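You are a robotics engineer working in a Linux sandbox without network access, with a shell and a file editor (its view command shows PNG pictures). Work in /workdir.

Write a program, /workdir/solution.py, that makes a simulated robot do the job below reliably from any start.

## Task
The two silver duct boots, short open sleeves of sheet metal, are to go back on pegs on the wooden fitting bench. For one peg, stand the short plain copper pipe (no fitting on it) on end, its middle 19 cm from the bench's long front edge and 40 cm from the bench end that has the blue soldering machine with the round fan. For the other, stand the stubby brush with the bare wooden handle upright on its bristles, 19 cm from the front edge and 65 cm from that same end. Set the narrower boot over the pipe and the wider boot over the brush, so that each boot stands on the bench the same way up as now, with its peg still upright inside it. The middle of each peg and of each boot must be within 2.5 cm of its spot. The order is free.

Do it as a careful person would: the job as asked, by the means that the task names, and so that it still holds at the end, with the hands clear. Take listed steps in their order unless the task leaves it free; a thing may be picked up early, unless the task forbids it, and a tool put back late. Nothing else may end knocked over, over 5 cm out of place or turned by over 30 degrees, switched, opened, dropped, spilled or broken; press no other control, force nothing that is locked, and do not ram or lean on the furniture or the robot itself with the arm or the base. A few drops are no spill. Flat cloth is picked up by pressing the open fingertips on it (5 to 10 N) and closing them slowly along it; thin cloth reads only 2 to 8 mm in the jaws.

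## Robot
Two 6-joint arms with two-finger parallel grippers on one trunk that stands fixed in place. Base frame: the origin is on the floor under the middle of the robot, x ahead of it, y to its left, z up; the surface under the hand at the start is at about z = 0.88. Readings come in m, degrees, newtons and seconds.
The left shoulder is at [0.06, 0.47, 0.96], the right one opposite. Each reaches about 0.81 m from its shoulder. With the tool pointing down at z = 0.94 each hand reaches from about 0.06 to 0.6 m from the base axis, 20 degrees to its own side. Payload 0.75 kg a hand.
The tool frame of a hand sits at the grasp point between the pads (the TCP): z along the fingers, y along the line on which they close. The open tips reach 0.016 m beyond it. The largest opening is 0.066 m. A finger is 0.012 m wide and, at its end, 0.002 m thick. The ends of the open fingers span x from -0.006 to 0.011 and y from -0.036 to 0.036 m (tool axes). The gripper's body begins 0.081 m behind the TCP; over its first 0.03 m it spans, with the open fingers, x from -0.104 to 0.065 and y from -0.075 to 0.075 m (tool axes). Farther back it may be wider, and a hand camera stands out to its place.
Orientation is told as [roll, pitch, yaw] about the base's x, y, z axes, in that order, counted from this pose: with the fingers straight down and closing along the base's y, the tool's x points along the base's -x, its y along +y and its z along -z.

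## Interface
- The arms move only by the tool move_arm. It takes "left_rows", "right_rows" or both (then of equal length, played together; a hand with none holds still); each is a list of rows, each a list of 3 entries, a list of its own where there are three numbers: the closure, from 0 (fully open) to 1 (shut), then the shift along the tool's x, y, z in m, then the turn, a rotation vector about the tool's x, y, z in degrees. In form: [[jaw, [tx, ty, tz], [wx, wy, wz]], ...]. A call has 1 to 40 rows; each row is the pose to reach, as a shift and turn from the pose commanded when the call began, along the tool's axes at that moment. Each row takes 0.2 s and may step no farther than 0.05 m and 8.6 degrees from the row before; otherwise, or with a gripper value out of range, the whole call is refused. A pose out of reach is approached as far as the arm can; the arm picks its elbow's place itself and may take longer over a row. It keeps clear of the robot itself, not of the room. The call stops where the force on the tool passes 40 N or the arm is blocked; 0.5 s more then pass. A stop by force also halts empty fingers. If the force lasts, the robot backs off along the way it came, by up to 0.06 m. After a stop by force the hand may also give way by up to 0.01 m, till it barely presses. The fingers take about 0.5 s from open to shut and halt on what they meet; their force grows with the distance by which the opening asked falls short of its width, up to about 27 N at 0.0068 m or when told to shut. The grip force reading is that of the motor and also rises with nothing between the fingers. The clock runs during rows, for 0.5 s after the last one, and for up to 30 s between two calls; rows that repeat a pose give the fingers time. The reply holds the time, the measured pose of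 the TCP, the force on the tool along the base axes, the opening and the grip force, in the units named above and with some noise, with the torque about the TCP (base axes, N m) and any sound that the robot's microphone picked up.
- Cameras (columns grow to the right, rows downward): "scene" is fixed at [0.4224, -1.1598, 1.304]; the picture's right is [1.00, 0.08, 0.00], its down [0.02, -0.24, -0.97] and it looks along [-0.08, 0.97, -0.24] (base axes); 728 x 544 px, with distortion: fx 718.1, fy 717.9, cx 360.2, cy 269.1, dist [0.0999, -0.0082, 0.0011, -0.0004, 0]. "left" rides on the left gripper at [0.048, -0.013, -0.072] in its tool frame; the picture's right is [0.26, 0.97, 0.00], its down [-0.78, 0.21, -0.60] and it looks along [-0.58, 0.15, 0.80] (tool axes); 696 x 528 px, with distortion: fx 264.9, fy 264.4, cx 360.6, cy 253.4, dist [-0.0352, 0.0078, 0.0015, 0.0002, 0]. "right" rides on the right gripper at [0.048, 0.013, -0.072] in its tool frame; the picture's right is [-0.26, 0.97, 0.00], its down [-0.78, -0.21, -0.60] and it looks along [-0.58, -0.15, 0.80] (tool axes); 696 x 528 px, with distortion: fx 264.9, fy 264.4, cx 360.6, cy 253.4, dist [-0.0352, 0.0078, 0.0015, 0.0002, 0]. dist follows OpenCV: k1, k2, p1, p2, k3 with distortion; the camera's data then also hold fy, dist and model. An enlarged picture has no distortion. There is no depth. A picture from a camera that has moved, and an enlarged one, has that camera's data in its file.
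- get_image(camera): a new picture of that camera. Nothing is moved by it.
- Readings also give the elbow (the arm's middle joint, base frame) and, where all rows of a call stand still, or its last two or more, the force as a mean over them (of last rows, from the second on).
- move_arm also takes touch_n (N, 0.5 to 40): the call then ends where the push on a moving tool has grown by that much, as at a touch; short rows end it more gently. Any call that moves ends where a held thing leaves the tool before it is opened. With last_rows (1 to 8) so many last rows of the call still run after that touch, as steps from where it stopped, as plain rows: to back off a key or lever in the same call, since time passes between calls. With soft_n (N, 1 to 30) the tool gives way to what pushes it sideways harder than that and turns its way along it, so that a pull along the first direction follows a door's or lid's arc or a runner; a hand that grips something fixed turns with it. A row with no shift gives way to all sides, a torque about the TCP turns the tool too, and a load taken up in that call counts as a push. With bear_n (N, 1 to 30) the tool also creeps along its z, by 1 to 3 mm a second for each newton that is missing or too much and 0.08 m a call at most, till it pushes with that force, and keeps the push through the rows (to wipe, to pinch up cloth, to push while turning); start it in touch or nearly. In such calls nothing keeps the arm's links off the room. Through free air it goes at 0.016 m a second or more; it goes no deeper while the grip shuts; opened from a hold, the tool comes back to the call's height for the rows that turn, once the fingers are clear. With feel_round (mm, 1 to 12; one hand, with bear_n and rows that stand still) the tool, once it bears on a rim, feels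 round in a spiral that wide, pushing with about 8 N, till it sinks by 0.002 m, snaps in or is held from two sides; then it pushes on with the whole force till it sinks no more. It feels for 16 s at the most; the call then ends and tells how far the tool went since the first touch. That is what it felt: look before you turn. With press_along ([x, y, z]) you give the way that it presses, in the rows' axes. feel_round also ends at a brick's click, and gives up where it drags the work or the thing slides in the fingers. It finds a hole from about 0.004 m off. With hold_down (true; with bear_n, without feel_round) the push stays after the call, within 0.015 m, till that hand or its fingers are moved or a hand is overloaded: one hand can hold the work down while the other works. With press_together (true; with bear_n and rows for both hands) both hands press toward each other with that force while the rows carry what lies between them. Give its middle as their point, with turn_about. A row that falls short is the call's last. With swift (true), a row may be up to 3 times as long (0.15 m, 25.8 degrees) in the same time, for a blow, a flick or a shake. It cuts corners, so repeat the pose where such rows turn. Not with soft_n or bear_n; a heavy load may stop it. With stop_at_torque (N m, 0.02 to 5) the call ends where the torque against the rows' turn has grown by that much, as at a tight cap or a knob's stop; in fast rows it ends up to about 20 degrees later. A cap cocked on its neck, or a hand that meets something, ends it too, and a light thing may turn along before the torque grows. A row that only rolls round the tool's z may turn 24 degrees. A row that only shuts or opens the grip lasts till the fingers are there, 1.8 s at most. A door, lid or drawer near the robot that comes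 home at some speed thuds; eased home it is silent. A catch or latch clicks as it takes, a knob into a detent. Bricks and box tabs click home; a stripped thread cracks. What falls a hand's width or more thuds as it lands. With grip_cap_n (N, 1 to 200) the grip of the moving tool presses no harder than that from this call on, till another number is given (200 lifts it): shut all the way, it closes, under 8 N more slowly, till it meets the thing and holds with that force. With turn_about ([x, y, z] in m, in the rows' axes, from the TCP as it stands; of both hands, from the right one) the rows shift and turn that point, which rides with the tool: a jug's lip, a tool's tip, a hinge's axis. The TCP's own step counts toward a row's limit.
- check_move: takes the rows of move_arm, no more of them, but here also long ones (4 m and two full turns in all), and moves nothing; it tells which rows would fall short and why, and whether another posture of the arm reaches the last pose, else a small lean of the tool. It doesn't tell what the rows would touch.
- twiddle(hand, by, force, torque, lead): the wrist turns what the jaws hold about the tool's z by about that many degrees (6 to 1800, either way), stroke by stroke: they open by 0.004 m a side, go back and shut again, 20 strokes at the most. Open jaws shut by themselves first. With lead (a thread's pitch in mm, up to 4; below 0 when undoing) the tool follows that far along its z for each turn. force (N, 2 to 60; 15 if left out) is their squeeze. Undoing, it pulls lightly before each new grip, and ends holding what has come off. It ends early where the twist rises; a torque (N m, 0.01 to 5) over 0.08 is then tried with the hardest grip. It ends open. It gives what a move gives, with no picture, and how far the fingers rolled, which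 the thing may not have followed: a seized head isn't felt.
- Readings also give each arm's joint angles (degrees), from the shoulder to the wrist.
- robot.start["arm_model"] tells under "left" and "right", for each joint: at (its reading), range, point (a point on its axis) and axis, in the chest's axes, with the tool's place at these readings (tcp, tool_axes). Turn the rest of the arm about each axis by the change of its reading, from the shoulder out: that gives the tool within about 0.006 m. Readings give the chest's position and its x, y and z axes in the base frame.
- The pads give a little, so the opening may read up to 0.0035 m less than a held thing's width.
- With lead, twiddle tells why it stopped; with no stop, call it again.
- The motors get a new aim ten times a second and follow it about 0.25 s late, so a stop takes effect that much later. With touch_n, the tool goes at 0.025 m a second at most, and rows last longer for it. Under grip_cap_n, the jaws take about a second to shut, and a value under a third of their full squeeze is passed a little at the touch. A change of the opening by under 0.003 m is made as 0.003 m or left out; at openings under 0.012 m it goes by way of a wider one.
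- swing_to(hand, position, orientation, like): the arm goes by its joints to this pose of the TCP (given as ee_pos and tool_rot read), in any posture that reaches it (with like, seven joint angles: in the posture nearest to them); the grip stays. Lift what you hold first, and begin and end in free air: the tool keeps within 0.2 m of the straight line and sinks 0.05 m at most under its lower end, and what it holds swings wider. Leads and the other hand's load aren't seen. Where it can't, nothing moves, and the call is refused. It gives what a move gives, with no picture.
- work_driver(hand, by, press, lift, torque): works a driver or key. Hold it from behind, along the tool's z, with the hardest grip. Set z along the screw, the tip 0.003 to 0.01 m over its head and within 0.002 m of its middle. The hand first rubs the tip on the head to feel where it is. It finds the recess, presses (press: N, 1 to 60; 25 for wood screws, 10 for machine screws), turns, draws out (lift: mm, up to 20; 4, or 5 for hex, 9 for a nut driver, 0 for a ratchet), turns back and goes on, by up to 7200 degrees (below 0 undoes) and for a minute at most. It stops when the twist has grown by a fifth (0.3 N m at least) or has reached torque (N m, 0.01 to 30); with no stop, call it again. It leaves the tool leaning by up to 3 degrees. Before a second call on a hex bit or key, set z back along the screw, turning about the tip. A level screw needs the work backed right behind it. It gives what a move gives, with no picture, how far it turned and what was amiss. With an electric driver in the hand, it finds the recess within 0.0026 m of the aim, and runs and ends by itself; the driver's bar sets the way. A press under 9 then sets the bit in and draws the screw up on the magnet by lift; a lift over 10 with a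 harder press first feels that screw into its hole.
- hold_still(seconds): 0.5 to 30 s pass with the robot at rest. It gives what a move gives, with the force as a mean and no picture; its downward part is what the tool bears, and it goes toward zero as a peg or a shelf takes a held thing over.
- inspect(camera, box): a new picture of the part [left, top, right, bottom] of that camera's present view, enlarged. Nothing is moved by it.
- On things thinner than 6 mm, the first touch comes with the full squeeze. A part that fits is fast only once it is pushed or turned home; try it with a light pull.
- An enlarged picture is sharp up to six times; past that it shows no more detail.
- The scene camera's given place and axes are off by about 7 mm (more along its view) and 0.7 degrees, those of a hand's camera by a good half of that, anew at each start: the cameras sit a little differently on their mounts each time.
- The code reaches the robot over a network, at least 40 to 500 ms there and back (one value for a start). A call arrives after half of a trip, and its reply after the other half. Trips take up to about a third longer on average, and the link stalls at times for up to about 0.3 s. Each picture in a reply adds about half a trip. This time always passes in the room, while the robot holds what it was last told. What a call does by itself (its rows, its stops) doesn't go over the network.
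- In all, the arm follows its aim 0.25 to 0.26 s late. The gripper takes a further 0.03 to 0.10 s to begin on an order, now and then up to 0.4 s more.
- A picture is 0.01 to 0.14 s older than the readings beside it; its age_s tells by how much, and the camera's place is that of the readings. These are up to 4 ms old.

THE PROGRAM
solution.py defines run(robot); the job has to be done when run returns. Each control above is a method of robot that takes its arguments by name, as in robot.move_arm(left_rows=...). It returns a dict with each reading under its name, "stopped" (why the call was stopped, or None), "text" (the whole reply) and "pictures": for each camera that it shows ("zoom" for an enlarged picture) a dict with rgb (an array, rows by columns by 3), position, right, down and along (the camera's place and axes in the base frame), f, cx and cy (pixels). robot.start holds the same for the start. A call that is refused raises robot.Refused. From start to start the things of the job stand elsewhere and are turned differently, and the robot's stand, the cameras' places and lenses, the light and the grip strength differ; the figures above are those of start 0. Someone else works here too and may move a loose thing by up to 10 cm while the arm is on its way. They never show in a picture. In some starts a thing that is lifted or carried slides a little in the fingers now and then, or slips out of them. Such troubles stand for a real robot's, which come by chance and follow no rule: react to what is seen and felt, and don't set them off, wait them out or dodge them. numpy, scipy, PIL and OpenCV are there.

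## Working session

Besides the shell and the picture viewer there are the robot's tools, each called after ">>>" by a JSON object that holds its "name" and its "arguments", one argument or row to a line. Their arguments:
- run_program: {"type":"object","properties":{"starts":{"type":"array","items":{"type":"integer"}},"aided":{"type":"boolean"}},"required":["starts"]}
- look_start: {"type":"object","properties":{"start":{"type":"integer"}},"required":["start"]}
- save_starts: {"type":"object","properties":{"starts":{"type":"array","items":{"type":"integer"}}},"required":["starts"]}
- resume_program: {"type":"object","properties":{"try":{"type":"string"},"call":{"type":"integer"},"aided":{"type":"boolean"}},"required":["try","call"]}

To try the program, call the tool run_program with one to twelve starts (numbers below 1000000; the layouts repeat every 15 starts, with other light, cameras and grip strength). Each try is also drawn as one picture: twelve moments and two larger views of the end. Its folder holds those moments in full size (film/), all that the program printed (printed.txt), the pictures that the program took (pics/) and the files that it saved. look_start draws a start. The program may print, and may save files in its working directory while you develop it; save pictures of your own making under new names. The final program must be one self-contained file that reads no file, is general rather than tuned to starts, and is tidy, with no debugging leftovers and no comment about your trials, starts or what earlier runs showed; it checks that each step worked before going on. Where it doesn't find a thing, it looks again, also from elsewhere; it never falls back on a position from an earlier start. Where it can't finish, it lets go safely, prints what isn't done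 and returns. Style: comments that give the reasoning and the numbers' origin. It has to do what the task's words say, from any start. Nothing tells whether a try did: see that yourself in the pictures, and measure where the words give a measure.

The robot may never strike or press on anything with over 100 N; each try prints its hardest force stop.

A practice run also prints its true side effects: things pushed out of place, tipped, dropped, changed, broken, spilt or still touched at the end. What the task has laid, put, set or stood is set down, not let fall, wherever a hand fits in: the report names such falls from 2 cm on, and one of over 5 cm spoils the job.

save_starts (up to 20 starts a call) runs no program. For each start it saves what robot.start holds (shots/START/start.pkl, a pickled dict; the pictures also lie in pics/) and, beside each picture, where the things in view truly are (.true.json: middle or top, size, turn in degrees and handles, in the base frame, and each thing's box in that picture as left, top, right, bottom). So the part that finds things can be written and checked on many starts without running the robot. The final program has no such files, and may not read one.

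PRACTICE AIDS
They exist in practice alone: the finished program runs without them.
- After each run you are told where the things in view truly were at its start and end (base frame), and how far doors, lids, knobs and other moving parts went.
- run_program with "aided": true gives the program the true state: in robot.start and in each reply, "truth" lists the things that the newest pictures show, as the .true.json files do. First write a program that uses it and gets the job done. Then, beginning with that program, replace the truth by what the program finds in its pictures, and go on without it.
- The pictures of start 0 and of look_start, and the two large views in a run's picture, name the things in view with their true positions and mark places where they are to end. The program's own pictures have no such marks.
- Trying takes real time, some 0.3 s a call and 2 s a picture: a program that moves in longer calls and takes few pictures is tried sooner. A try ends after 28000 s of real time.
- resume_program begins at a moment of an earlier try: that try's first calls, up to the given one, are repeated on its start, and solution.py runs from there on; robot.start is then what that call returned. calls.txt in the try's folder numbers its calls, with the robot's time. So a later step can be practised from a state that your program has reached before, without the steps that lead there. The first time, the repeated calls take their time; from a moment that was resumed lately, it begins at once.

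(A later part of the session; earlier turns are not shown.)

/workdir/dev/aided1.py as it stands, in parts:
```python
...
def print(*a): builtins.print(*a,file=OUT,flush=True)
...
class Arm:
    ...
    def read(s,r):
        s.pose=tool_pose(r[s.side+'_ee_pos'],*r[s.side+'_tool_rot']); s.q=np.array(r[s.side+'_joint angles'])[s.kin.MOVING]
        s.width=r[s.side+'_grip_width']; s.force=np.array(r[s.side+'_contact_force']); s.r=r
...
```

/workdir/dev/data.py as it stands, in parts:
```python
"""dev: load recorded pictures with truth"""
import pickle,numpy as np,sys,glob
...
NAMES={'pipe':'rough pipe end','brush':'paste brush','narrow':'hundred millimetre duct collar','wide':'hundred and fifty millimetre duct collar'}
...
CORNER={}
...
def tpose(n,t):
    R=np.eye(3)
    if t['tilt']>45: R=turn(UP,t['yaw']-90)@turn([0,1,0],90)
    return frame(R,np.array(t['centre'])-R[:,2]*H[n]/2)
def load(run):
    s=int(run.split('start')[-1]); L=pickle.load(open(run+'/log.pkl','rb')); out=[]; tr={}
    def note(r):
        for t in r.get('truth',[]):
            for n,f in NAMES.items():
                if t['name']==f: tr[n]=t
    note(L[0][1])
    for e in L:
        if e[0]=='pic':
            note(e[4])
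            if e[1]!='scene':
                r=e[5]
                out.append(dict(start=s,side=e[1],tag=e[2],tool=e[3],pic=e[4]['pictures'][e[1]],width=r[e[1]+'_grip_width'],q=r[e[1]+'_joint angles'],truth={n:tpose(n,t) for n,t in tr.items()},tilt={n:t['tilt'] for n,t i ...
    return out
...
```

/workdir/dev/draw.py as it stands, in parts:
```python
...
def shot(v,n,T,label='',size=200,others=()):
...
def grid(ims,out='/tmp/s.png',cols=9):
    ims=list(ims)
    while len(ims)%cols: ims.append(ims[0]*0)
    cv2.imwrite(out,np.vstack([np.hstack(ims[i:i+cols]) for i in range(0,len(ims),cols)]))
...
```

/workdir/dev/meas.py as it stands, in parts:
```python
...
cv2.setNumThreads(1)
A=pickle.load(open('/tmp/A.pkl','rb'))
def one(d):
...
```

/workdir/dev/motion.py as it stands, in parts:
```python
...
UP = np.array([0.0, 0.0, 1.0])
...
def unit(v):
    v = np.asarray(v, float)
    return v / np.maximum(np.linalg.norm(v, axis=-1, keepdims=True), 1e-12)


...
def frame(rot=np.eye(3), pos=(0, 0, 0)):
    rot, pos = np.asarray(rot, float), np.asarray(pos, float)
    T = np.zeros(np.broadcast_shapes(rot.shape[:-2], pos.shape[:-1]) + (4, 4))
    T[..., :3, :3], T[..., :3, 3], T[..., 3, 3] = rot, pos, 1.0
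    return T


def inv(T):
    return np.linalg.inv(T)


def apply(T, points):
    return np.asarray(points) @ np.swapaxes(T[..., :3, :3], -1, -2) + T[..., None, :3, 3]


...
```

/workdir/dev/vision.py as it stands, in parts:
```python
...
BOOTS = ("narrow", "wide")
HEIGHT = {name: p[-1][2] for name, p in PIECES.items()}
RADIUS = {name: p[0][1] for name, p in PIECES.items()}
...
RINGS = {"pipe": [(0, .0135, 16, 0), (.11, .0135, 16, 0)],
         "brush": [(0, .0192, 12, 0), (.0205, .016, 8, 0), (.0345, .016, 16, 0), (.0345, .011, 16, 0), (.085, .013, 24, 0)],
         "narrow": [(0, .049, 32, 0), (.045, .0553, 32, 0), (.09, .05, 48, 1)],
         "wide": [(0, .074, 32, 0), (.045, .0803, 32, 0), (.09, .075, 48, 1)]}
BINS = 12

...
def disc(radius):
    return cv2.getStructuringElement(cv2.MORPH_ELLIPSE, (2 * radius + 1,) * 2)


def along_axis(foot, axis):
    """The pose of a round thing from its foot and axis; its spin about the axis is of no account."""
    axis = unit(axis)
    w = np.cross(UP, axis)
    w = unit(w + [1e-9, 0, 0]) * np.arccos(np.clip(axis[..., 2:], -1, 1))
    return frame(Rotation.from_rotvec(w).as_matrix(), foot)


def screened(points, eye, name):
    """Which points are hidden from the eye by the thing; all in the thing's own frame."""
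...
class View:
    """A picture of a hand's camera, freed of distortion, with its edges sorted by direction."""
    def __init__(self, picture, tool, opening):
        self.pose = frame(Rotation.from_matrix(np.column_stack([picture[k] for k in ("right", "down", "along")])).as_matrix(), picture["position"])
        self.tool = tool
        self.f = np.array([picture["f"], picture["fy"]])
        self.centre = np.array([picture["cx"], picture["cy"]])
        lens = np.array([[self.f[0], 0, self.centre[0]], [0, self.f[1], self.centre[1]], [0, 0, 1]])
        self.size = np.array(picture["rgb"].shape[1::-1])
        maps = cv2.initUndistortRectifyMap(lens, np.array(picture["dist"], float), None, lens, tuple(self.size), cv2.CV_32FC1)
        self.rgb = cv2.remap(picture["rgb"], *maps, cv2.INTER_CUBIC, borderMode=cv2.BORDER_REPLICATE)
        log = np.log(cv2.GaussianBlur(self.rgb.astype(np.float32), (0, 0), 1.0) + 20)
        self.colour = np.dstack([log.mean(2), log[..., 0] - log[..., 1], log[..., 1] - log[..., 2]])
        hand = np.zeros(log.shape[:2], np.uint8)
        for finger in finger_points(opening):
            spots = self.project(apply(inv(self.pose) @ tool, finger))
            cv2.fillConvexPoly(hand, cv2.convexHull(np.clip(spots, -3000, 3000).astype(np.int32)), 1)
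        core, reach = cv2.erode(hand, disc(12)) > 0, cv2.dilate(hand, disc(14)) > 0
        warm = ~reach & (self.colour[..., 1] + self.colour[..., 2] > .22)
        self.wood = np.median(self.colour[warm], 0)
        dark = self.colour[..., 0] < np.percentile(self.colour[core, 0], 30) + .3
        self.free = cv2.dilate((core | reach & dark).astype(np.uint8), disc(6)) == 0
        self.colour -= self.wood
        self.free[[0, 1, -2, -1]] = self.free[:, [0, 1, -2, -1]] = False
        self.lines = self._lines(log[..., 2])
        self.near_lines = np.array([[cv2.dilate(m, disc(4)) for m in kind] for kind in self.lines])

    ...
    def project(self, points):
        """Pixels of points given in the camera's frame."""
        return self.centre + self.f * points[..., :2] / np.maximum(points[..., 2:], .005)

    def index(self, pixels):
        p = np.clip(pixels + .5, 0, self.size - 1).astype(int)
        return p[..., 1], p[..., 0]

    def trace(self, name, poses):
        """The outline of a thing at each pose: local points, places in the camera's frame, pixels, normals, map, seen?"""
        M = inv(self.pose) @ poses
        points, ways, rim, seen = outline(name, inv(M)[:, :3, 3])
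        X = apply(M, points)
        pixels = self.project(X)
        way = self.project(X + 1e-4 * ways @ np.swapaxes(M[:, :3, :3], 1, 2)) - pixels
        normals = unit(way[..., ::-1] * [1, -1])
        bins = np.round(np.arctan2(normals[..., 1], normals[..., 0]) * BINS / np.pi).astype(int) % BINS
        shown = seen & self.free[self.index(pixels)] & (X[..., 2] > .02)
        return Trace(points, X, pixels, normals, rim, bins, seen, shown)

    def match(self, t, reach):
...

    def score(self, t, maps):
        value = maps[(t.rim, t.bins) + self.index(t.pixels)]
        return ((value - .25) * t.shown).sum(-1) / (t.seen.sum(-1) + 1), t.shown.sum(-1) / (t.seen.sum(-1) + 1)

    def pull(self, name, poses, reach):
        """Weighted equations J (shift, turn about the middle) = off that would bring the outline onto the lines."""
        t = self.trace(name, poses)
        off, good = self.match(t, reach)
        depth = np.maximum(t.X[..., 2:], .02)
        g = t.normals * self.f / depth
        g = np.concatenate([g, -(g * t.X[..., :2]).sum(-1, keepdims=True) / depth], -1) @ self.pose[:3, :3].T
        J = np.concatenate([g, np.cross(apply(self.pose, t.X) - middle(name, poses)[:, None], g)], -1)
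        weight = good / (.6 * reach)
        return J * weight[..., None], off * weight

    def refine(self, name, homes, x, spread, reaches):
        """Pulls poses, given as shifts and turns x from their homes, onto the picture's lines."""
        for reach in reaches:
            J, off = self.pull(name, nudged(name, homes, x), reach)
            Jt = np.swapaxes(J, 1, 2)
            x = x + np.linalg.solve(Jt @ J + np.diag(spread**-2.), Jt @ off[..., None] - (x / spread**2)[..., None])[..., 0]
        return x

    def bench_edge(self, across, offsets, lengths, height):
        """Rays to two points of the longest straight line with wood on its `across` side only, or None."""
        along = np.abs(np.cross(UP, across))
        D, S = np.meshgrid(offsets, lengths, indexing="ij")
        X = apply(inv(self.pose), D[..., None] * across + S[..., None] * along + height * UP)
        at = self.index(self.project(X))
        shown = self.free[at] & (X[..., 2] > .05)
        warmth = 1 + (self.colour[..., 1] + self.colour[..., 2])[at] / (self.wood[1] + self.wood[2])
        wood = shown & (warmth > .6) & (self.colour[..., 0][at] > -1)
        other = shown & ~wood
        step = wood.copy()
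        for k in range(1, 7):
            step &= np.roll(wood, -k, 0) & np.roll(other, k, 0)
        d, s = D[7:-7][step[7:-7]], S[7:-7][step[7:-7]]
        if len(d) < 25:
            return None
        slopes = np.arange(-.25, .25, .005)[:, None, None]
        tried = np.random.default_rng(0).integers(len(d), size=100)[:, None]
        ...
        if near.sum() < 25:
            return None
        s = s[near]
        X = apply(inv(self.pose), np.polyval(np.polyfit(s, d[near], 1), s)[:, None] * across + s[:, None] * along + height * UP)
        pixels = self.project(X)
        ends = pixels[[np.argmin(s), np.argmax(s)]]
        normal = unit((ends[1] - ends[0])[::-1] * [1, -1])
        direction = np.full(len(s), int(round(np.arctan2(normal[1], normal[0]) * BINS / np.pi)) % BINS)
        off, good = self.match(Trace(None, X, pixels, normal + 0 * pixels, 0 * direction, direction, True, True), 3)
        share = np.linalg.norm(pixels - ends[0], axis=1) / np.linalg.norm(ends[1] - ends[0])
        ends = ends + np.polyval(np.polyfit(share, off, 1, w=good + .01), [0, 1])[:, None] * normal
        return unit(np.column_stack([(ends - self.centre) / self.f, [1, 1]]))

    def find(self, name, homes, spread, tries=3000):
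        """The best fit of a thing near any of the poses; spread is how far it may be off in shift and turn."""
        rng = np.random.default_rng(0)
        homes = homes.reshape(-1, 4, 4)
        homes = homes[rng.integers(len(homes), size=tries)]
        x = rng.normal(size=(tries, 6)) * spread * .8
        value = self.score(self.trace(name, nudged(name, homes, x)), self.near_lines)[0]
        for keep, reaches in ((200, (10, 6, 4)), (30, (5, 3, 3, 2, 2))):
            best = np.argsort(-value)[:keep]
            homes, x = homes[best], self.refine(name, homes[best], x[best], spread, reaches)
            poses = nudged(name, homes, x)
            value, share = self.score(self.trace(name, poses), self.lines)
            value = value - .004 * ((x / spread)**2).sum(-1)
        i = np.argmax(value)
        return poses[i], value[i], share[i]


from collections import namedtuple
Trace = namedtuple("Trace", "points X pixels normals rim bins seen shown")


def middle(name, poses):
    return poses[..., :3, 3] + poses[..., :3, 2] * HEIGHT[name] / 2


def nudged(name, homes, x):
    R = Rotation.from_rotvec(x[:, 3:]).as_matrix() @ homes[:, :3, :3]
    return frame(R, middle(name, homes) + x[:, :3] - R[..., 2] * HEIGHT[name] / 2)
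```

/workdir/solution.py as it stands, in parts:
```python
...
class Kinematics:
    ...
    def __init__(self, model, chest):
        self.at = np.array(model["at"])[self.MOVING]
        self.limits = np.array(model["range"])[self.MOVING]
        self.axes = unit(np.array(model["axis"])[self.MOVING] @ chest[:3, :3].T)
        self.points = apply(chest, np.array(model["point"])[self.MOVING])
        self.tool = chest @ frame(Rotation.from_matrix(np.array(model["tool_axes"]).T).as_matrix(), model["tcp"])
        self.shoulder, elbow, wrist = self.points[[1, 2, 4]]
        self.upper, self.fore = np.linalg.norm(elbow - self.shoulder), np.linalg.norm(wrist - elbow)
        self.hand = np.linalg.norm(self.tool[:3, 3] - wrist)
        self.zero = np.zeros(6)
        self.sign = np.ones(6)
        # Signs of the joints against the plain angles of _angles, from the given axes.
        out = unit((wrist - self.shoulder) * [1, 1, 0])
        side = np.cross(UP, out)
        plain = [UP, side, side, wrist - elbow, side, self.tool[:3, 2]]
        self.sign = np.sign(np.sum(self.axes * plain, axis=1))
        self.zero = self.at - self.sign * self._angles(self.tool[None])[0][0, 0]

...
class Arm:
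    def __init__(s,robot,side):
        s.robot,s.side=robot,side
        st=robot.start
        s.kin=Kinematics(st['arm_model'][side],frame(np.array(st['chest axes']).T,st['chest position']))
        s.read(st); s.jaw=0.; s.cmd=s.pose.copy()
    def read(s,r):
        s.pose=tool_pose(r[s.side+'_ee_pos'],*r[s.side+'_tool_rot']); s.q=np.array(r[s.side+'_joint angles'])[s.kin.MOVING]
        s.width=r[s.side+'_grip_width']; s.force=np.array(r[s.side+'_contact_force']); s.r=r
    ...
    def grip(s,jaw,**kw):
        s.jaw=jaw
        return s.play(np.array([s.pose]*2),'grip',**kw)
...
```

View /tmp/s.png

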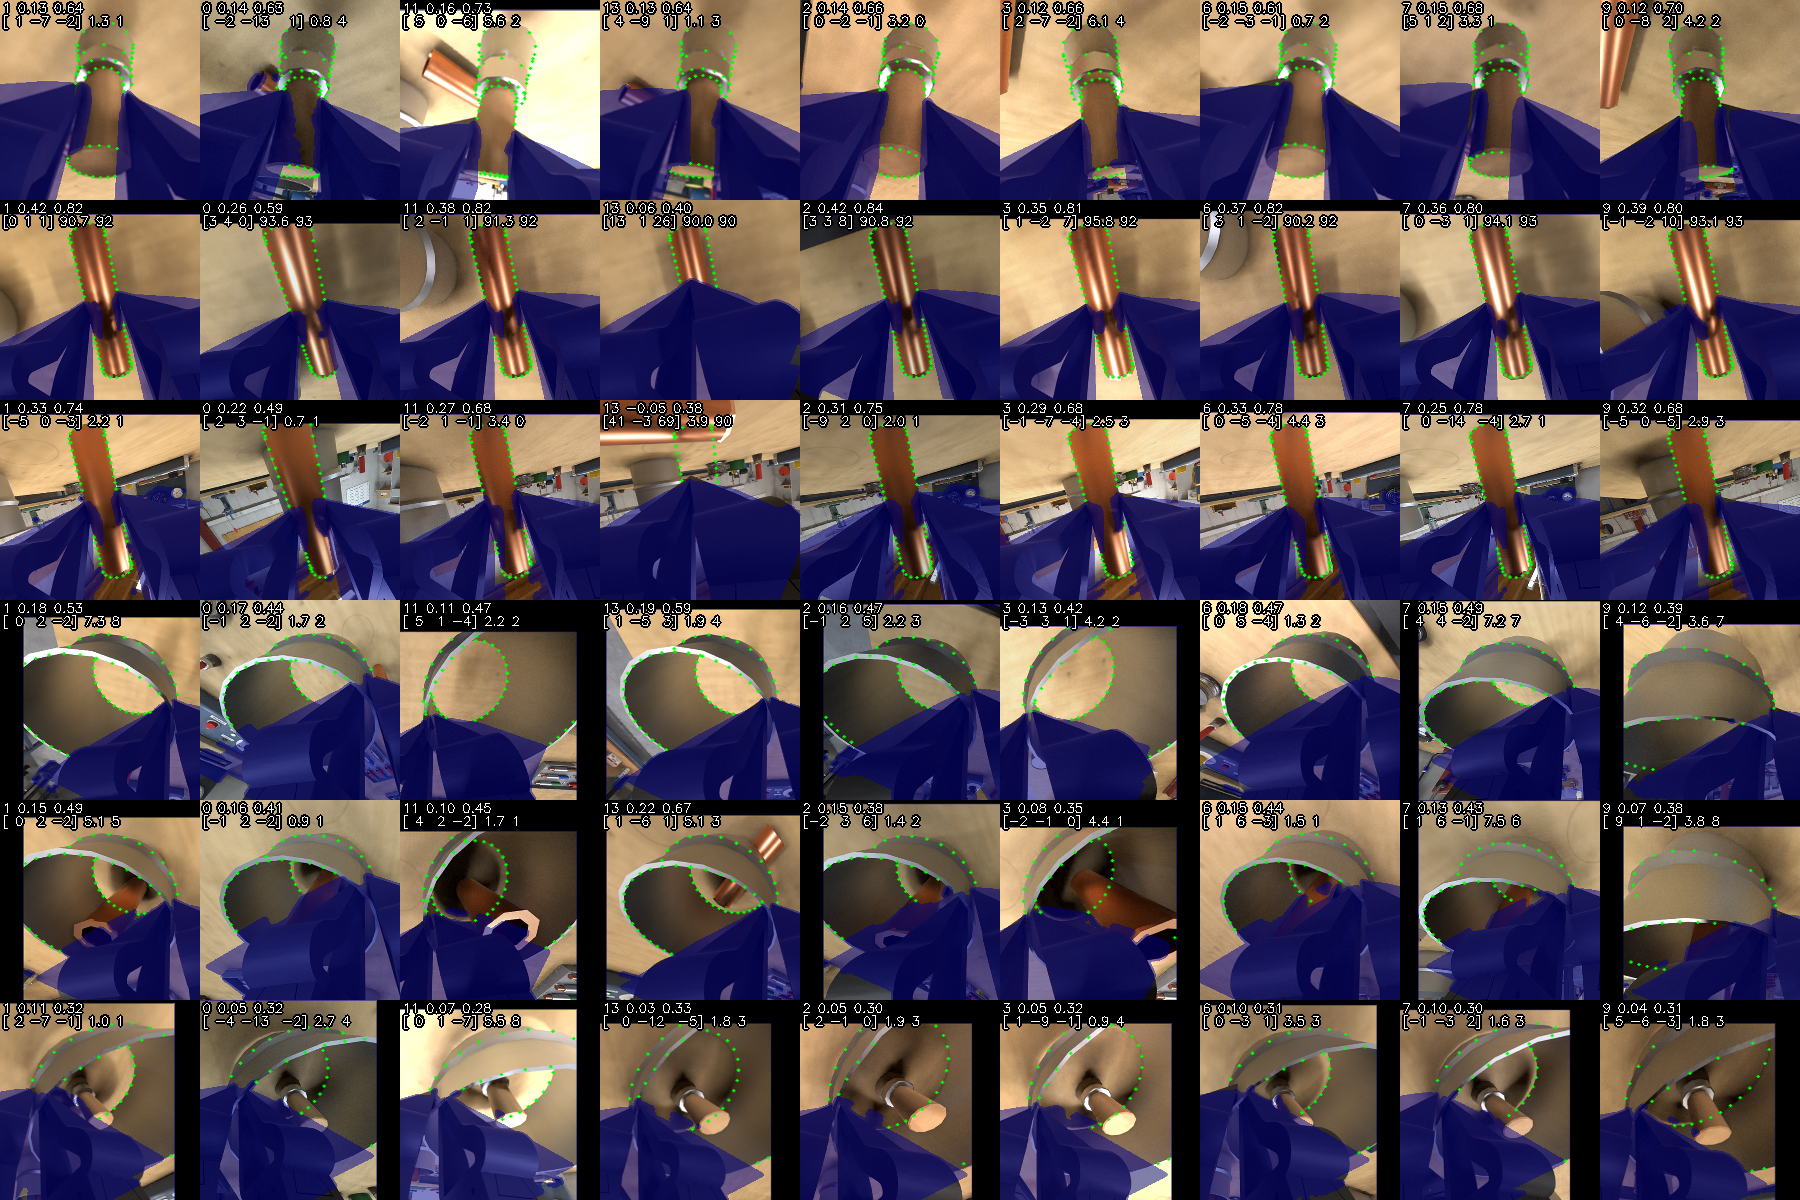

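```bash
cd /workdir/dev; cat > t.py <<'E'
import pickle,time,sys
from draw import *
np.set_printoptions(suppress=True,linewidth=200,precision=2)
A=pickle.load(open('/tmp/A.pkl','rb')); M=pickle.load(open('/tmp/M2.pkl','rb'))
ds=[d for run in A for d in run if d['tag'].split('_')[-1] in('survey','park','high','hover','after','end')]
from collections import defaultdict
st=defaultdict(list)
for d,m in zip(ds,M):
    if not m['S']: continue
    v=View(d['pic'],d['tool'],d['width'])
    for n,(T,J,off,val) in m['S'].items():
        Mx=inv(v.pose)@T; eye=inv(Mx)[:3,3]; b=np.arctan2(eye[1],eye[0])
        def samp(key,z,r,angs):
            P=np.array([(r*np.cos(b+a),r*np.sin(b+a),zz) for a in np.radians(angs) for zz in z]); ok=~screened(P,eye,n)
            i=v.index(v.project(apply(Mx,P))); ok&=v.free[i]
            if ok.sum()>1: st[n+key].append(np.r_[np.median(v.colour[i][ok],0),np.median((v.colour[i][ok]+v.wood)[:,1:],0),v.wood[1:]])
        if n=='pipe': samp('L' if T[2,2]<.5 else 'S',np.linspace(.01,.1,6),.0135,[-45,0,45])
        elif n=='brush':
            samp('handle',np.linspace(.045,.075,4),.0127,[-30,0,30]); samp('fer',[.0345],.0137,[-90,-60,-30,0,30,60,90]); samp('top',[.085],.006,[0,90,180,270]); samp('bris',[.005,.012],.0185,[-30,0,30])
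        else:
            samp('rim',[.09],RADIUS[n]-.001,np.arange(0,360,30)); samp('in',[.05,.075],RADIUS[n]-.003,np.arange(120,241,30))
for k,x in sorted(st.items()):
    x=np.array(x); print(k.ljust(12),len(x),*[np.percentile(x[:,i],[2,15,50,85,98]) for i in (0,1,2)])
x=np.vstack(list(st.values())); print(np.percentile(x[:,5:],[0,2,50,98,100],axis=0).T)
E
python t.py
```

```text
brushbris    54 [-1.45 -0.76 -0.54 -0.38 -0.24] [-0.01 -0.    0.01  0.02  0.1 ] [-0.04 -0.02  0.01  0.05  0.12]
brushfer     61 [-0.39 -0.26  0.08  0.28  0.35] [-0.16 -0.16 -0.12 -0.09 -0.08] [-0.29 -0.28 -0.25 -0.22 -0.21]
brushhandle  61 [-0.63 -0.55 -0.4  -0.18 -0.03] [0.08 0.09 0.12 0.14 0.16] [0.01 0.05 0.07 0.1  0.11]
brushtop     60 [-0.03  0.07  0.16  0.3   0.49] [-0.14  0.01  0.03  0.04  0.05] [-0.23 -0.03 -0.02  0.    0.01]
narrowin     66 [-1.04 -0.87 -0.73 -0.62 -0.24] [-0.16 -0.11 -0.02  0.02  0.07] [-0.28 -0.21 -0.07 -0.02  0.03]
narrowrim    66 [-0.19 -0.1   0.05  0.2   0.3 ] [-0.16 -0.15 -0.13 -0.1  -0.07] [-0.28 -0.27 -0.24 -0.19 -0.14]
pipeL        63 [-0.65 -0.55 -0.27 -0.02  0.13] [0.06 0.12 0.23 0.36 0.37] [-0.04 -0.01  0.05  0.16  0.2 ]
pipeS        16 [-1.17 -0.97 -0.76 -0.62 -0.27] [0.26 0.27 0.35 0.39 0.4 ] [0.12 0.13 0.21 0.31 0.32]
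widein       45 [-0.84 -0.71 -0.59 -0.41 -0.13] [-0.12 -0.06 -0.03 -0.02 -0.  ] [-0.23 -0.13 -0.07 -0.04 -0.01]
widerim      45 [-0.39  0.03  0.21  0.4   0.49] [-0.17 -0.16 -0.14 -0.12 -0.09] [-0.28 -0.27 -0.24 -0.21 -0.17]
[[0.09 0.09 0.17 0.22 0.22]
 [0.21 0.21 0.27 0.32 0.32]]
```

```bash
cd /workdir/dev; python - <<'E'
s=open('vision.py').read()
s=s.replace('BINS = 12','''# Places of a known colour: class, radius, heights, and degrees round the axis from the side that faces the eye.
ALL_ROUND = range(0, 360, 30)
PATCHES = {"pipe": [("copper", .0135, (.01, .04, .07, .1), (-45, -15, 15, 45))],
           "brush": [("handle", .0127, (.045, .06, .075), (-30, 0, 30)), ("steel", .0137, (.0345,), ALL_ROUND)],
           "narrow": [("steel", .05, (.09,), ALL_ROUND)],
           "wide": [("steel", .075, (.09,), ALL_ROUND)]}
BINS = 12''')
s=s.replace('''        self.lines = self._lines''','''        light, red, yellow = np.moveaxis(self.colour, 2, 0)
        self.classes = {"copper": (red - .12) / .08, "handle": np.minimum(red - .02, .27 - red) / .05,
                        "steel": np.minimum((-red - yellow - .1) / .1, (light + .9) / .3)}
        self.classes = {k: cv2.dilate(np.clip(c, 0, 1), disc(1)) for k, c in self.classes.items()}
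        self.bare = ((red + yellow > -.42 * self.wood[1:].sum()) & (light > -1)) | (self.rgb[..., 0] > 249)
        self.others = {}
        self.lines = self._lines''')
s=s.replace('''        warmth = 1 + (self.colour[..., 1] + self.colour[..., 2])[at] / (self.wood[1] + self.wood[2])
        wood = shown & (warmth > .6) & (self.colour[..., 0][at] > -1)
''','''        wood = shown & self.bare[at]
''')
s=s.replace('''        shown = seen & self.free[self.index(pixels)] & (X[..., 2] > .02)
        return Trace(points, X, pixels, normals, rim, bins, seen, shown)
''','''        return Trace(X, pixels, normals, rim, bins, seen, seen & self.open_to(X, name))

    def open_to(self, X, name):
        """Which points (camera frame) lie in the picture, behind neither a finger nor one of the other things."""
        shown = self.free[self.index(self.project(X))] & (X[..., 2] > .02)
        for other, pose in self.others.items():
            if other != name:
                M = inv(pose) @ self.pose
                shown &= ~screened(apply(M, X), M[:3, 3], other)
        return shown

    def tint(self, name, poses, patches=None):
        """How well, from 0 to 1, the colours agree with a thing at each pose."""
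        M = inv(self.pose) @ poses
        eye = inv(M)[:, None, :3, 3]
        agree = []
        for kind, r, heights, angles in PATCHES[name][:patches]:
            z, a = (g.ravel() for g in np.meshgrid(heights, np.radians(angles)))
            a = a + np.arctan2(eye[..., 1], eye[..., 0])
            points = np.stack([r * np.cos(a), r * np.sin(a), z + 0 * a], -1)
            X = apply(M, points)
            shown = ~screened(points, eye, name) & self.open_to(X, name)
            agree.append(((self.classes[kind][self.index(self.project(X))] * shown).sum(1) + .3) / (shown.sum(1) + 1))
        return np.min(agree, 0)
''')
s=s.replace("Trace(None, X,","Trace(X,").replace('"points X pixels','"X pixels')
a=s.index("    def score"); b=s.index("    def pull")
s=s[:a]+'''    def rate(self, name, poses, maps):
        """Merit of each pose, with its parts: the mean line strength, the share of the outline in view, the tint."""
        t = self.trace(name, poses)
        quality = (maps[(t.rim, t.bins) + self.index(t.pixels)] * t.shown).sum(-1) / (t.shown.sum(-1) + 1)
        share, tint = t.shown.sum(-1) / (t.seen.sum(-1) + 1), self.tint(name, poses)
        return (quality - .2 + .4 * np.minimum(tint - .55, 0)) * np.sqrt(share), quality, share, tint

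'''+s[b:]
a=s.index("        rng = np.random.default_rng(0)\n"); b=s.index("from collections")
s=s[:a]+'''        rng = np.random.default_rng(0)
        homes = homes.reshape(-1, 4, 4)
        homes = homes[rng.permutation(max(tries, len(homes))) % len(homes)]
        x = rng.normal(size=(len(homes), 6)) * spread * .8
        merit = self.rate(name, nudged(name, homes, x), self.near_lines)[0]
        for keep, reaches in ((200, (10, 6, 4)), (30, (5, 3, 3, 2, 2))):
            best = np.argsort(-merit)[:keep]
            homes, x = homes[best], self.refine(name, homes[best], x[best], spread, reaches)
            poses = nudged(name, homes, x)
            merit, quality, share, tint = self.rate(name, poses, self.lines)
            merit = merit - .004 * ((x / spread)**2).sum(-1)
        i = np.argmax(merit)
        return Fit(poses[i], merit[i], quality[i], share[i], tint[i])

    def search(self, name, places, lying, spread):
        """The best fit of a thing that stands or lies at one of the places on the bench."""
        places = places[self.open_to(apply(inv(self.pose), places + UP * (.015 if lying else .07)), name)]
        homes = resting(name, places[:, None], np.radians(np.arange(0, 180 if name == "pipe" else 360, 15)) if lying else None).reshape(-1, 4, 4)
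        if name not in BOOTS and len(homes):
            tint = self.tint(name, homes, 1)
            homes = homes[np.argsort(-tint)[:min((tint > .3).sum(), 600)]]
        return self.find(name, homes, spread) if len(homes) else None


def resting(name, place, heading=None):
    """The pose of a thing whose middle is over a place on the bench: upright, or lying with its top to a heading."""
    if heading is None:
        return frame(pos=place)
    low, high = RINGS[name][0][1], RINGS[name][-1][1]
    axis = unit(np.stack([np.cos(heading), np.sin(heading), (high - low) / HEIGHT[name] + 0 * heading], -1))
    return along_axis(place + UP * (low + high) / 2 - axis * HEIGHT[name] / 2, axis)


'''+s[b:]
s=s.replace('Trace = namedtuple','Fit = namedtuple("Fit", "pose merit quality share tint")\nTrace = namedtuple')
open('vision.py','w').write(s)
E
cat > gs.py <<'E'
import pickle,time,sys
from draw import *
from multiprocessing import Pool
cv2.setNumThreads(1)
A=pickle.load(open('/tmp/A.pkl','rb'))
ds=[d for run in A for d in run if d['tag'].split('_')[-1] in('survey',) or d['tag'] in('pipe_after','narrow_after','brush_after','wide_high')]
def one(d):
    v=View(d['pic'],d['tool'],d['width']); out=[]
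    g=np.stack(np.meshgrid(np.arange(0.01,.38,.01),np.arange(0.01,1.15,.01),[0]),-1).reshape(-1,3)+d['corner']
    for n,ly in (('pipe',1),('pipe',0),('brush',0),('brush',1),('narrow',0),('wide',0)):
        t=time.time()
        f=v.search(n,g,ly,np.array([.008,.008,.012,.05,.05,.12 if ly else .05]))
        T0=d['truth'].get(n); vis=0;ok=False
        if T0 is not None and (T0[2,2]<.5)==ly: vis=v.rate(n,T0[None],v.lines)[2][0]
        if f and T0 is not None: ok=np.linalg.norm(middle(n,f.pose)-middle(n,T0))<.04 and abs(f.pose[:3,2]@T0[:3,2])>.95
        out.append((n,ly,f and tuple(f),ok,vis,time.time()-t,d['start'],d['tag'],f and shot(v,n,f.pose,f"{d['start']} {n} {ly} {ok}\n{f.merit:.2f} q{f.quality:.2f} s{f.share:.2f} t{f.tint:.2f}")))
    return out
if __name__=='__main__':
    with Pool(2) as p: R=sum(p.map(one,ds),[])
    pickle.dump(R,open('/tmp/R.pkl','wb'))
    ims=[]
    for k in (('pipe',1),('pipe',0),('brush',0),('brush',1),('narrow',0),('wide',0)):
        r=[x for x in R if x[:2]==k]
        tp=sorted([x for x in r if x[3]],key=lambda x:x[2][1]); fp=sorted([x for x in r if x[2] and not x[3]],key=lambda x:-x[2][1]); miss=[x for x in r if not x[3] and x[4]>.7]
        print(k,'t %.2f'%np.mean([x[5] for x in r]),'TP',len(tp),np.round([x[2][1] for x in tp][:8],2),'med',np.round(np.median([x[2][1] for x in tp]),2) if tp else '','FP',np.round([x[2][1] for x in fp][:6],2),'miss',[(x[6],x[7]) for x in miss])
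        row=[x[-1] for x in tp[:4]]; row+=[np.zeros((200,200,3),np.uint8)]*(4-len(row)); row+=[x[-1] for x in fp[:5]]; row+=[row[0]*0]*(9-len(row)); ims+=row
    grid(ims)
E
time python gs.py
```

```text
('pipe', 1) t 0.16 TP 34 [0.11 0.13 0.22 0.24 0.28 0.29 0.29 0.3 ] med 0.4 FP [0.39 0.36 0.27 0.23 0.22 0.21] miss [(13, 'narrow_after'), (6, 'survey'), (6, 'survey')]
('pipe', 0) t 0.11 TP 16 [0.27 0.27 0.3  0.3  0.31 0.32 0.32 0.33] med 0.34 FP [0.35 0.33 0.32 0.3  0.3  0.3 ] miss [(0, 'wide_high'), (2, 'wide_high'), (3, 'wide_high'), (7, 'wide_high'), (9, 'wide_high')]
('brush', 0) t 0.18 TP 42 [-0.05  0.13  0.14  0.14  0.15  0.16  0.16  0.16] med 0.21 FP [0.16 0.14 0.1  0.09 0.07 0.06] miss [(13, 'survey'), (3, 'survey')]
('brush', 1) t 0.26 TP 0 [] med  FP [0.16 0.16 0.15 0.15 0.13 0.13] miss []
('narrow', 0) t 0.19 TP 38 [-0.03  0.1   0.11  0.15  0.17  0.22  0.26  0.26] med 0.33 FP [0.24 0.2  0.16 0.13 0.1  0.08] miss [(1, 'narrow_after'), (0, 'pipe_after'), (13, 'wide_high'), (7, 'pipe_after'), (9, 'survey'), (9, 'pipe_after')]
('wide', 0) t 0.19 TP 22 [0.18 0.27 0.29 0.29 0.29 0.3  0.31 0.33] med 0.38 FP [0.34 0.23 0.12 0.11 0.11 0.1 ] miss [(3, 'wide_high'), (6, 'narrow_after'), (9, 'wide_high')]
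real	0m46.725s
user	1m25.445s
sys	0m6.513s
```

View /tmp/s.png

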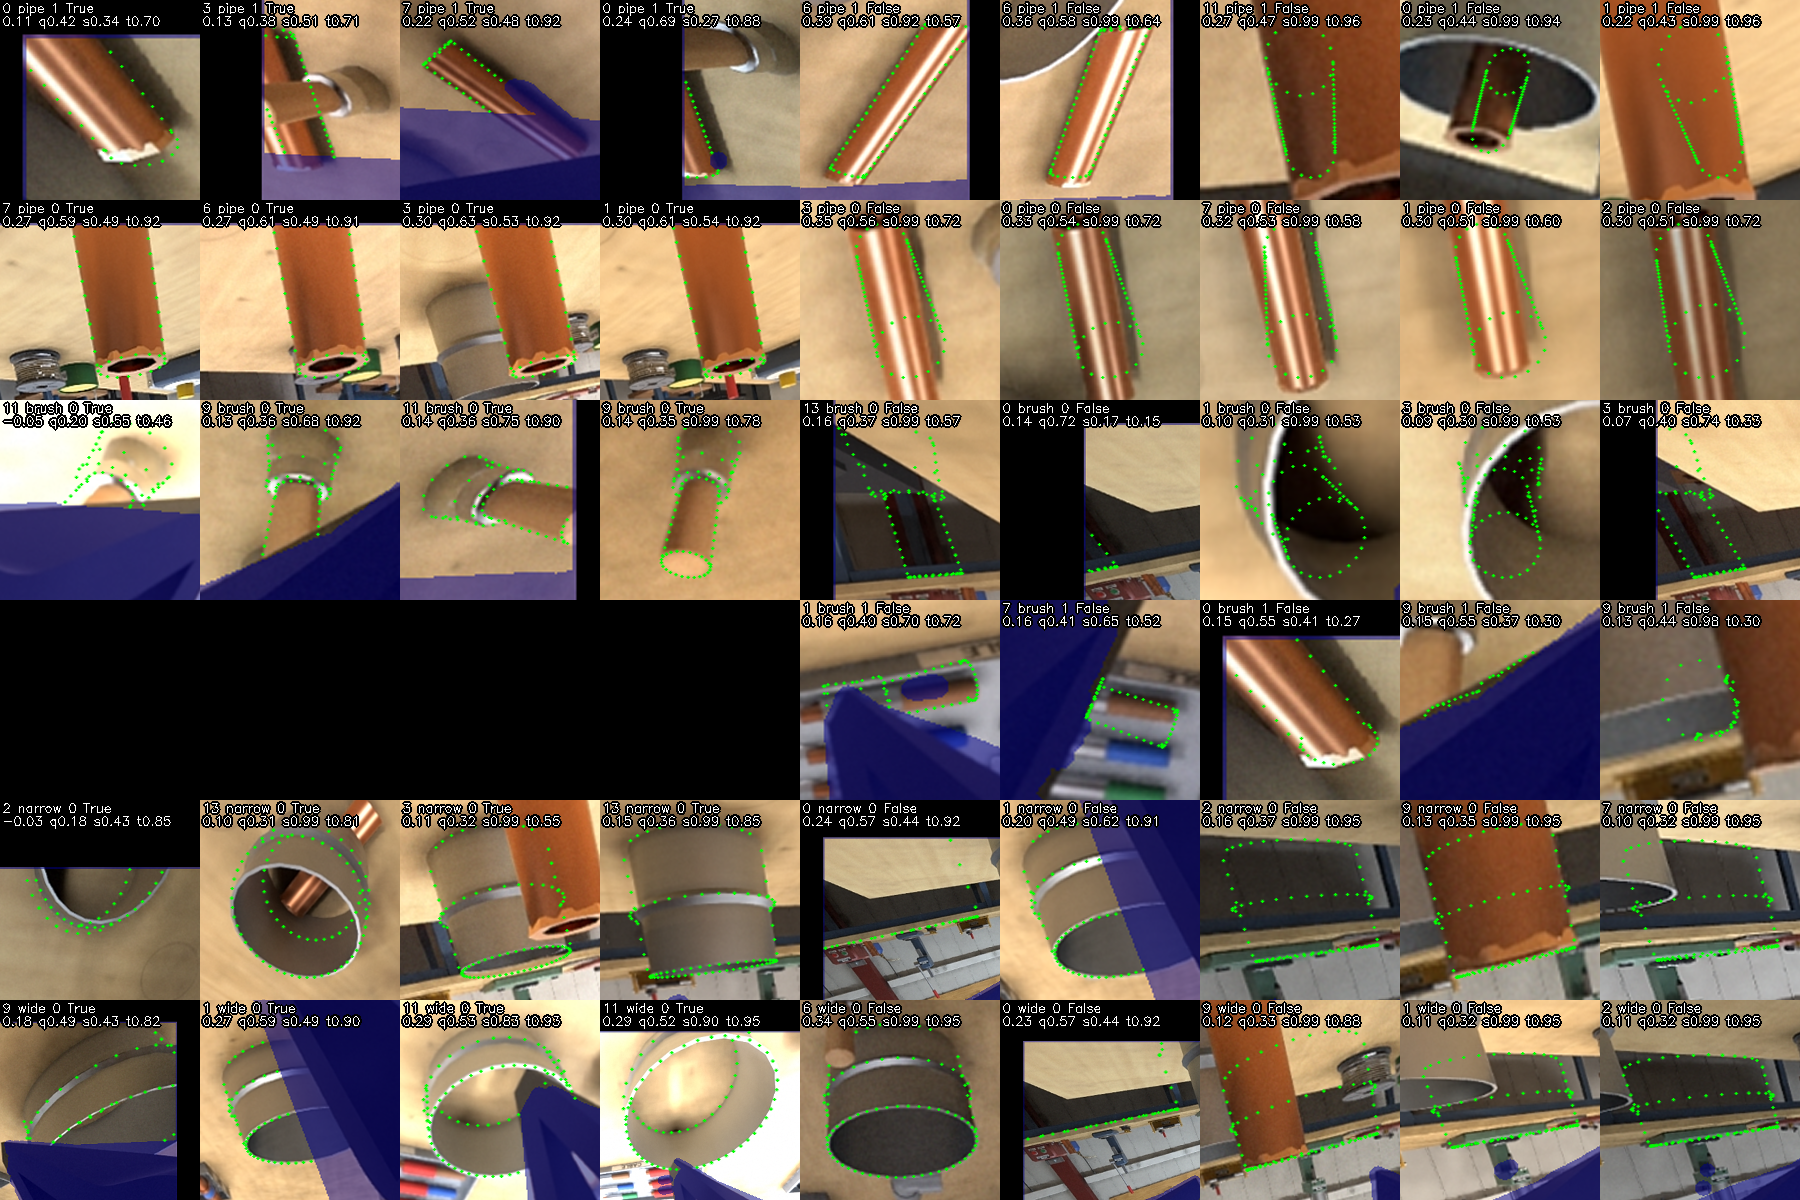

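```bash
mkdir -p /workdir/dev/src; cd /workdir/dev/src; cat > 1_geometry.py <<'E'
"""Stand the copper pipe and the brush on their spots on the bench, and set a duct boot over each.

The hands' cameras do all the measuring. Outlines of the four round things and the bench's two edges are
fitted to each picture, and one Kalman filter turns these fits into the places of the bench and the things
and into the errors of both arms. The job is a loop: take the first thing that is not seen to be in its
place, clear the way for it if need be, move it, and look again. So a thing that someone has moved, that
has slipped or that has fallen over is simply taken up anew.

Lengths are in metres and poses are 4 x 4 matrices in the base frame, unless a comment says otherwise.
"""
from collections import namedtuple

import cv2
import numpy as np
from scipy.optimize import least_squares
from scipy.spatial.transform import Rotation

# ---------------------------------------------------------------------------------------------- geometry

AHEAD, LEFT, UP = np.eye(3)
TOOL_DOWN = np.diag([-1.0, 1.0, -1.0])      # the tool's axes at roll = pitch = yaw = 0
inv = np.linalg.inv


def unit(v):
    v = np.asarray(v, float)
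    return v / np.maximum(np.linalg.norm(v, axis=-1, keepdims=True), 1e-12)


def rotation(vector):
    """Rotation matrices from rotation vectors (radians) in an array of any shape."""
    return Rotation.from_rotvec(vector.reshape(-1, 3)).as_matrix().reshape(vector.shape + (3,))


def turn(axis, degrees):
    return rotation(np.multiply.outer(np.radians(degrees), axis))


def frame(rot=np.eye(3), pos=(0, 0, 0)):
    rot, pos = np.asarray(rot, float), np.asarray(pos, float)
    pose = np.zeros(np.broadcast_shapes(rot.shape[:-2], pos.shape[:-1]) + (4, 4))
    pose[..., :3, :3], pose[..., :3, 3], pose[..., 3, 3] = rot, pos, 1.0
    return pose


def given_frame(axes, pos):
    """A pose from three axes as the robot reports them: rounded, so they are squared up first."""
    return frame(Rotation.from_matrix(np.transpose(axes)).as_matrix(), pos)


def apply(pose, points):
    return points @ np.swapaxes(pose[..., :3, :3], -1, -2) + pose[..., None, :3, 3]


def raised(pose, by):
    return frame(pos=np.multiply.outer(by, UP)) @ pose


def backed(pose, by):
    """A tool pose drawn back along its fingers."""
    return pose @ frame(pos=-by * UP)


def tool_pose(pos, roll=0, pitch=0, yaw=0):
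    return frame(Rotation.from_euler("xyz", [roll, pitch, yaw], degrees=True).as_matrix() @ TOOL_DOWN, pos)


def apart(a, b):
    """Distance and angle (degrees) between poses."""
    cosine = (np.sum(a[..., :3, :3] * b[..., :3, :3], (-2, -1)) - 1) / 2
    return np.linalg.norm(a[..., :3, 3] - b[..., :3, 3], axis=-1), np.degrees(np.arccos(np.clip(cosine, -1, 1)))


def level_distance(a, b):
    return np.linalg.norm((a - b)[..., :2], axis=-1)


def tilt(pose):
    """Degrees between a pose's z and the vertical."""
    return np.degrees(np.arccos(np.clip(pose[..., 2, 2], -1, 1)))


def swung_to(axis):
    """The shortest rotation that takes the vertical to an axis."""
    about = unit(np.cross(UP, axis) + 1e-9 * AHEAD)
    return rotation(about * np.arccos(np.clip(axis[..., 2:], -1, 1)))


def lattice(*ranges):
    return np.stack(np.meshgrid(*ranges, indexing="ij"), -1).reshape(-1, len(ranges))


class Kinematics:
    """Waist, shoulder and elbow place the wrist's centre; a roll, a pitch and a roll then turn the tool.

    Of the wrist's two postures only the one that the arm starts in is used, so no move passes through
    the straight wrist, where the rolls would whip round.
    """
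    MOVING = [0, 1, 3, 4, 5, 6]     # the third of the model's seven joints is fixed

    def __init__(self, model, chest):
        self.at = np.array(model["at"])[self.MOVING]
        self.low, self.high = np.array(model["range"])[self.MOVING].T
        self.axes = unit(np.array(model["axis"])[self.MOVING] @ chest[:3, :3].T)
        self.points = apply(chest, np.array(model["point"])[self.MOVING])
        self.tool = chest @ given_frame(model["tool_axes"], model["tcp"])
        self.shoulder, elbow, wrist = self.points[[1, 2, 4]]
        self.upper, self.fore = np.linalg.norm(elbow - self.shoulder), np.linalg.norm(wrist - elbow)
        self.hand = np.linalg.norm(self.tool[:3, 3] - wrist)
        side = np.cross(UP, wrist - self.shoulder)
        self.sign = np.sign(np.sum(self.axes * [UP, side, side, wrist - elbow, side, self.tool[:3, 2]], 1))
        self.zero = self.at - self.sign * self._plain_angles(self.tool)[0]

    def _plain_angles(self, pose):
        z = pose[..., :3, 2]
        to_wrist = pose[..., :3, 3] - self.hand * z - self.shoulder
        far = np.linalg.norm(to_wrist, axis=-1)
        out = unit(to_wrist * [1, 1, 0])
        side = np.cross(UP, out)
        rise = np.arcsin(to_wrist[..., 2] / far)
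        a = np.arccos(np.clip((self.upper**2 + far**2 - self.fore**2) / (2 * self.upper * far), -1, 1))
        b = np.arccos(np.clip((self.fore**2 + far**2 - self.upper**2) / (2 * self.fore * far), -1, 1))
        fore = np.cos(rise - b)[..., None] * out + np.sin(rise - b)[..., None] * UP
        hinge = unit(np.cross(fore, z))

        def angle(start, end, about):
            return np.arctan2(np.sum(np.cross(start, end) * about, -1), np.sum(start * end, -1))

        angles = [angle(AHEAD, out, UP), -(rise + a), a + b,
                  angle(side, hinge, fore), angle(fore, z, hinge), angle(hinge, pose[..., :3, 1], z)]
        return np.degrees(np.stack(angles, -1)), self.upper + self.fore - far

    def solve(self, pose):
        return self.solve_with_reach(pose)[0]

    def solve_with_reach(self, pose):
        """Joint readings (degrees) for tool poses, and the length of arm that is left over."""
        angles, spare = self._plain_angles(pose)
        return (self.zero + self.sign * angles + 180) % 360 - 180, spare

    def forward(self, q):
        rot = rotation(np.radians(q - self.at)[..., None] * self.axes)
        links = frame(rot, self.points - (rot @ self.points[..., None])[..., 0])
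        pose = self.tool
        for i in range(5, -1, -1):
            pose = links[..., i, :, :] @ pose
        return pose

    def strain(self, pose):
        """A cost that grows near a joint's limit, a straight wrist or a stretched arm, and bars going past them."""
        q, spare = self.solve_with_reach(pose)
        room = np.minimum(q - self.low, self.high - q).min(-1)
        cost = shortfall(room, 12, 8) + shortfall(q[..., 4], 25, 12) + shortfall(spare, .03, .02)
        return cost + BARRED * ((room < 4) | (q[..., 4] < 10) | (spare < .006))


BARRED = 100.0      # the cost of what must not be done; ordinary costs are of the order of 1


def shortfall(value, wanted, scale):
    return (np.maximum(wanted - value, 0) / scale)**2

E
cat > 2_shapes.py <<'E'

# ------------------------------------------------------------------------------- the things and the hand

# From the task: each peg's boot, and its spot from the bench's front edge and from its end.
BOOT_OF = {"brush": "wide", "pipe": "narrow"}
PEG_OF = {boot: peg for peg, boot in BOOT_OF.items()}
SPOT = {"pipe": (.19, .40), "narrow": (.19, .40), "brush": (.19, .65), "wide": (.19, .65)}
ORDER = ("brush", "pipe", "narrow", "wide")
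WORDS = {"pipe": "the copper pipe", "brush": "the brush", "narrow": "the narrower boot", "wide": "the wider boot"}

# The things' measures, as read off the cameras' pictures. Each is a stack of round pieces along its own z,
# from its foot: height and radius at the lower end, then at the upper. The brush: bristles, ferrule, handle.
PIECES = {"pipe": [(0, .0135, .11, .0135)],
          "brush": [(0, .0192, .0205, .0162), (.0205, .016, .0345, .016), (.0345, .011, .085, .013)],
          "narrow": [(0, .051, .09, .051)],
          "wide": [(0, .076, .09, .076)]}
HEIGHT = {name: pieces[-1][2] for name, pieces in PIECES.items()}
WALL = {"narrow": .05, "wide": .075}        # radius of the middle of a boot's 2 mm wall
GIRTH = {"pipe": .015, "brush": .0192, "narrow": .0555, "wide": .0805}      # radius over burr, bristles or bead
# Circles that show as lines: height, radius, number of points, and whether as a bright stripe or as an edge.
# A boot shows the inside of its foot, its bead and its rim; the outside of its foot is lost in its shadow.
RINGS = {"pipe": [(0, .0135, 16, 0), (.11, .0135, 16, 0)],
         "brush": [(0, .0192, 12, 0), (.0205, .016, 8, 0), (.0345, .016, 16, 0), (.0345, .011, 16, 0),
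                   (.085, .013, 24, 0)],
         "narrow": [(0, .049, 32, 0), (.045, .0553, 32, 0), (.09, .05, 48, 1)],
         "wide": [(0, .074, 32, 0), (.045, .0803, 32, 0), (.09, .075, 48, 1)]}
# Places of a known colour: class, radius, heights, and degrees round the axis from the side facing the eye.
ALL_ROUND = range(0, 360, 30)
PATCHES = {"pipe": [("copper", .0135, (.01, .04, .07, .1), (-45, -15, 15, 45))],
           "brush": [("handle", .0127, (.045, .06, .075), (-30, 0, 30)), ("steel", .0137, (.0345,), ALL_ROUND)],
           "narrow": [("steel", .05, (.09,), ALL_ROUND)],
           "wide": [("steel", .075, (.09,), ALL_ROUND)]}

FULL_OPENING = .066


def block(*sides):
    """Points that fill a box, about 2 cm apart."""
    return lattice(*[np.linspace(low, high, int((high - low) / .02) + 2) for low, high in sides])


# The gripper behind its fingers, in tool axes: the fingers' rail, the camera, the box opposite, the wrist.
HAND_BODY = np.vstack([block((-.035, .033), (-.075, .075), (-.103, -.076)),
                       block((.045, .066), (-.024, .024), (-.095, -.07)),
                       block((-.112, -.057), (-.026, .026), (-.14, -.098)),
                       block((-.028, .028), (-.028, .028), (-.23, -.12))])


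def fingers(opening):
    """Points on each of the two wedge-shaped fingers, from sections of (z, half width, thickness)."""
    sections = ((.016, .007, .003), (.003, .011, .008), (-.009, .016, .013), (-.022, .02, .018),
                (-.035, .024, .023), (-.058, .031, .027))
    return np.array([[(x, side * (opening / 2 + y), z) for z, half, thick in sections
                      for x in (-half, 0, half) for y in (0, thick)] for side in (1, -1)])


def hull(name):
    """Points round a thing, in its own frame."""
    angle, z = lattice(np.radians(np.arange(0, 360, 15 if name in WALL else 60)), np.linspace(0, HEIGHT[name], 4)).T
    return np.column_stack([GIRTH[name] * np.cos(angle), GIRTH[name] * np.sin(angle), z])


def middle(name, pose):
    return pose[..., :3, 3] + pose[..., :3, 2] * HEIGHT[name] / 2


def resting(name, place, heading=None):
    """A thing with its middle over a place on the bench: upright, or lying with its top to a heading (radians)."""
    if heading is None:
        return frame(pos=place)
    foot, top = RINGS[name][0][1], RINGS[name][-1][1]
    axis = unit(np.stack([np.cos(heading), np.sin(heading), np.full_like(heading, (top - foot) / HEIGHT[name])], -1))
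    return frame(swung_to(axis), place + UP * (foot + top) / 2 - axis * HEIGHT[name] / 2)


def nudged(name, pose, by):
    """A thing shifted by by[:3] and turned about its middle by the rotation vector by[3:]."""
    rot = rotation(by[..., 3:]) @ pose[..., :3, :3]
    return frame(rot, middle(name, pose) + by[..., :3] - rot[..., 2] * HEIGHT[name] / 2)


def gap(points, name, pose):
    """The least distance of each set of points from a thing, taken as a full cylinder; below 0 inside."""
    p = apply(inv(pose), points)
    beside = np.hypot(p[..., 0], p[..., 1]) - GIRTH[name]
    beyond = np.abs(p[..., 2] - HEIGHT[name] / 2) - HEIGHT[name] / 2
    outside = np.hypot(np.maximum(beside, 0), np.maximum(beyond, 0))
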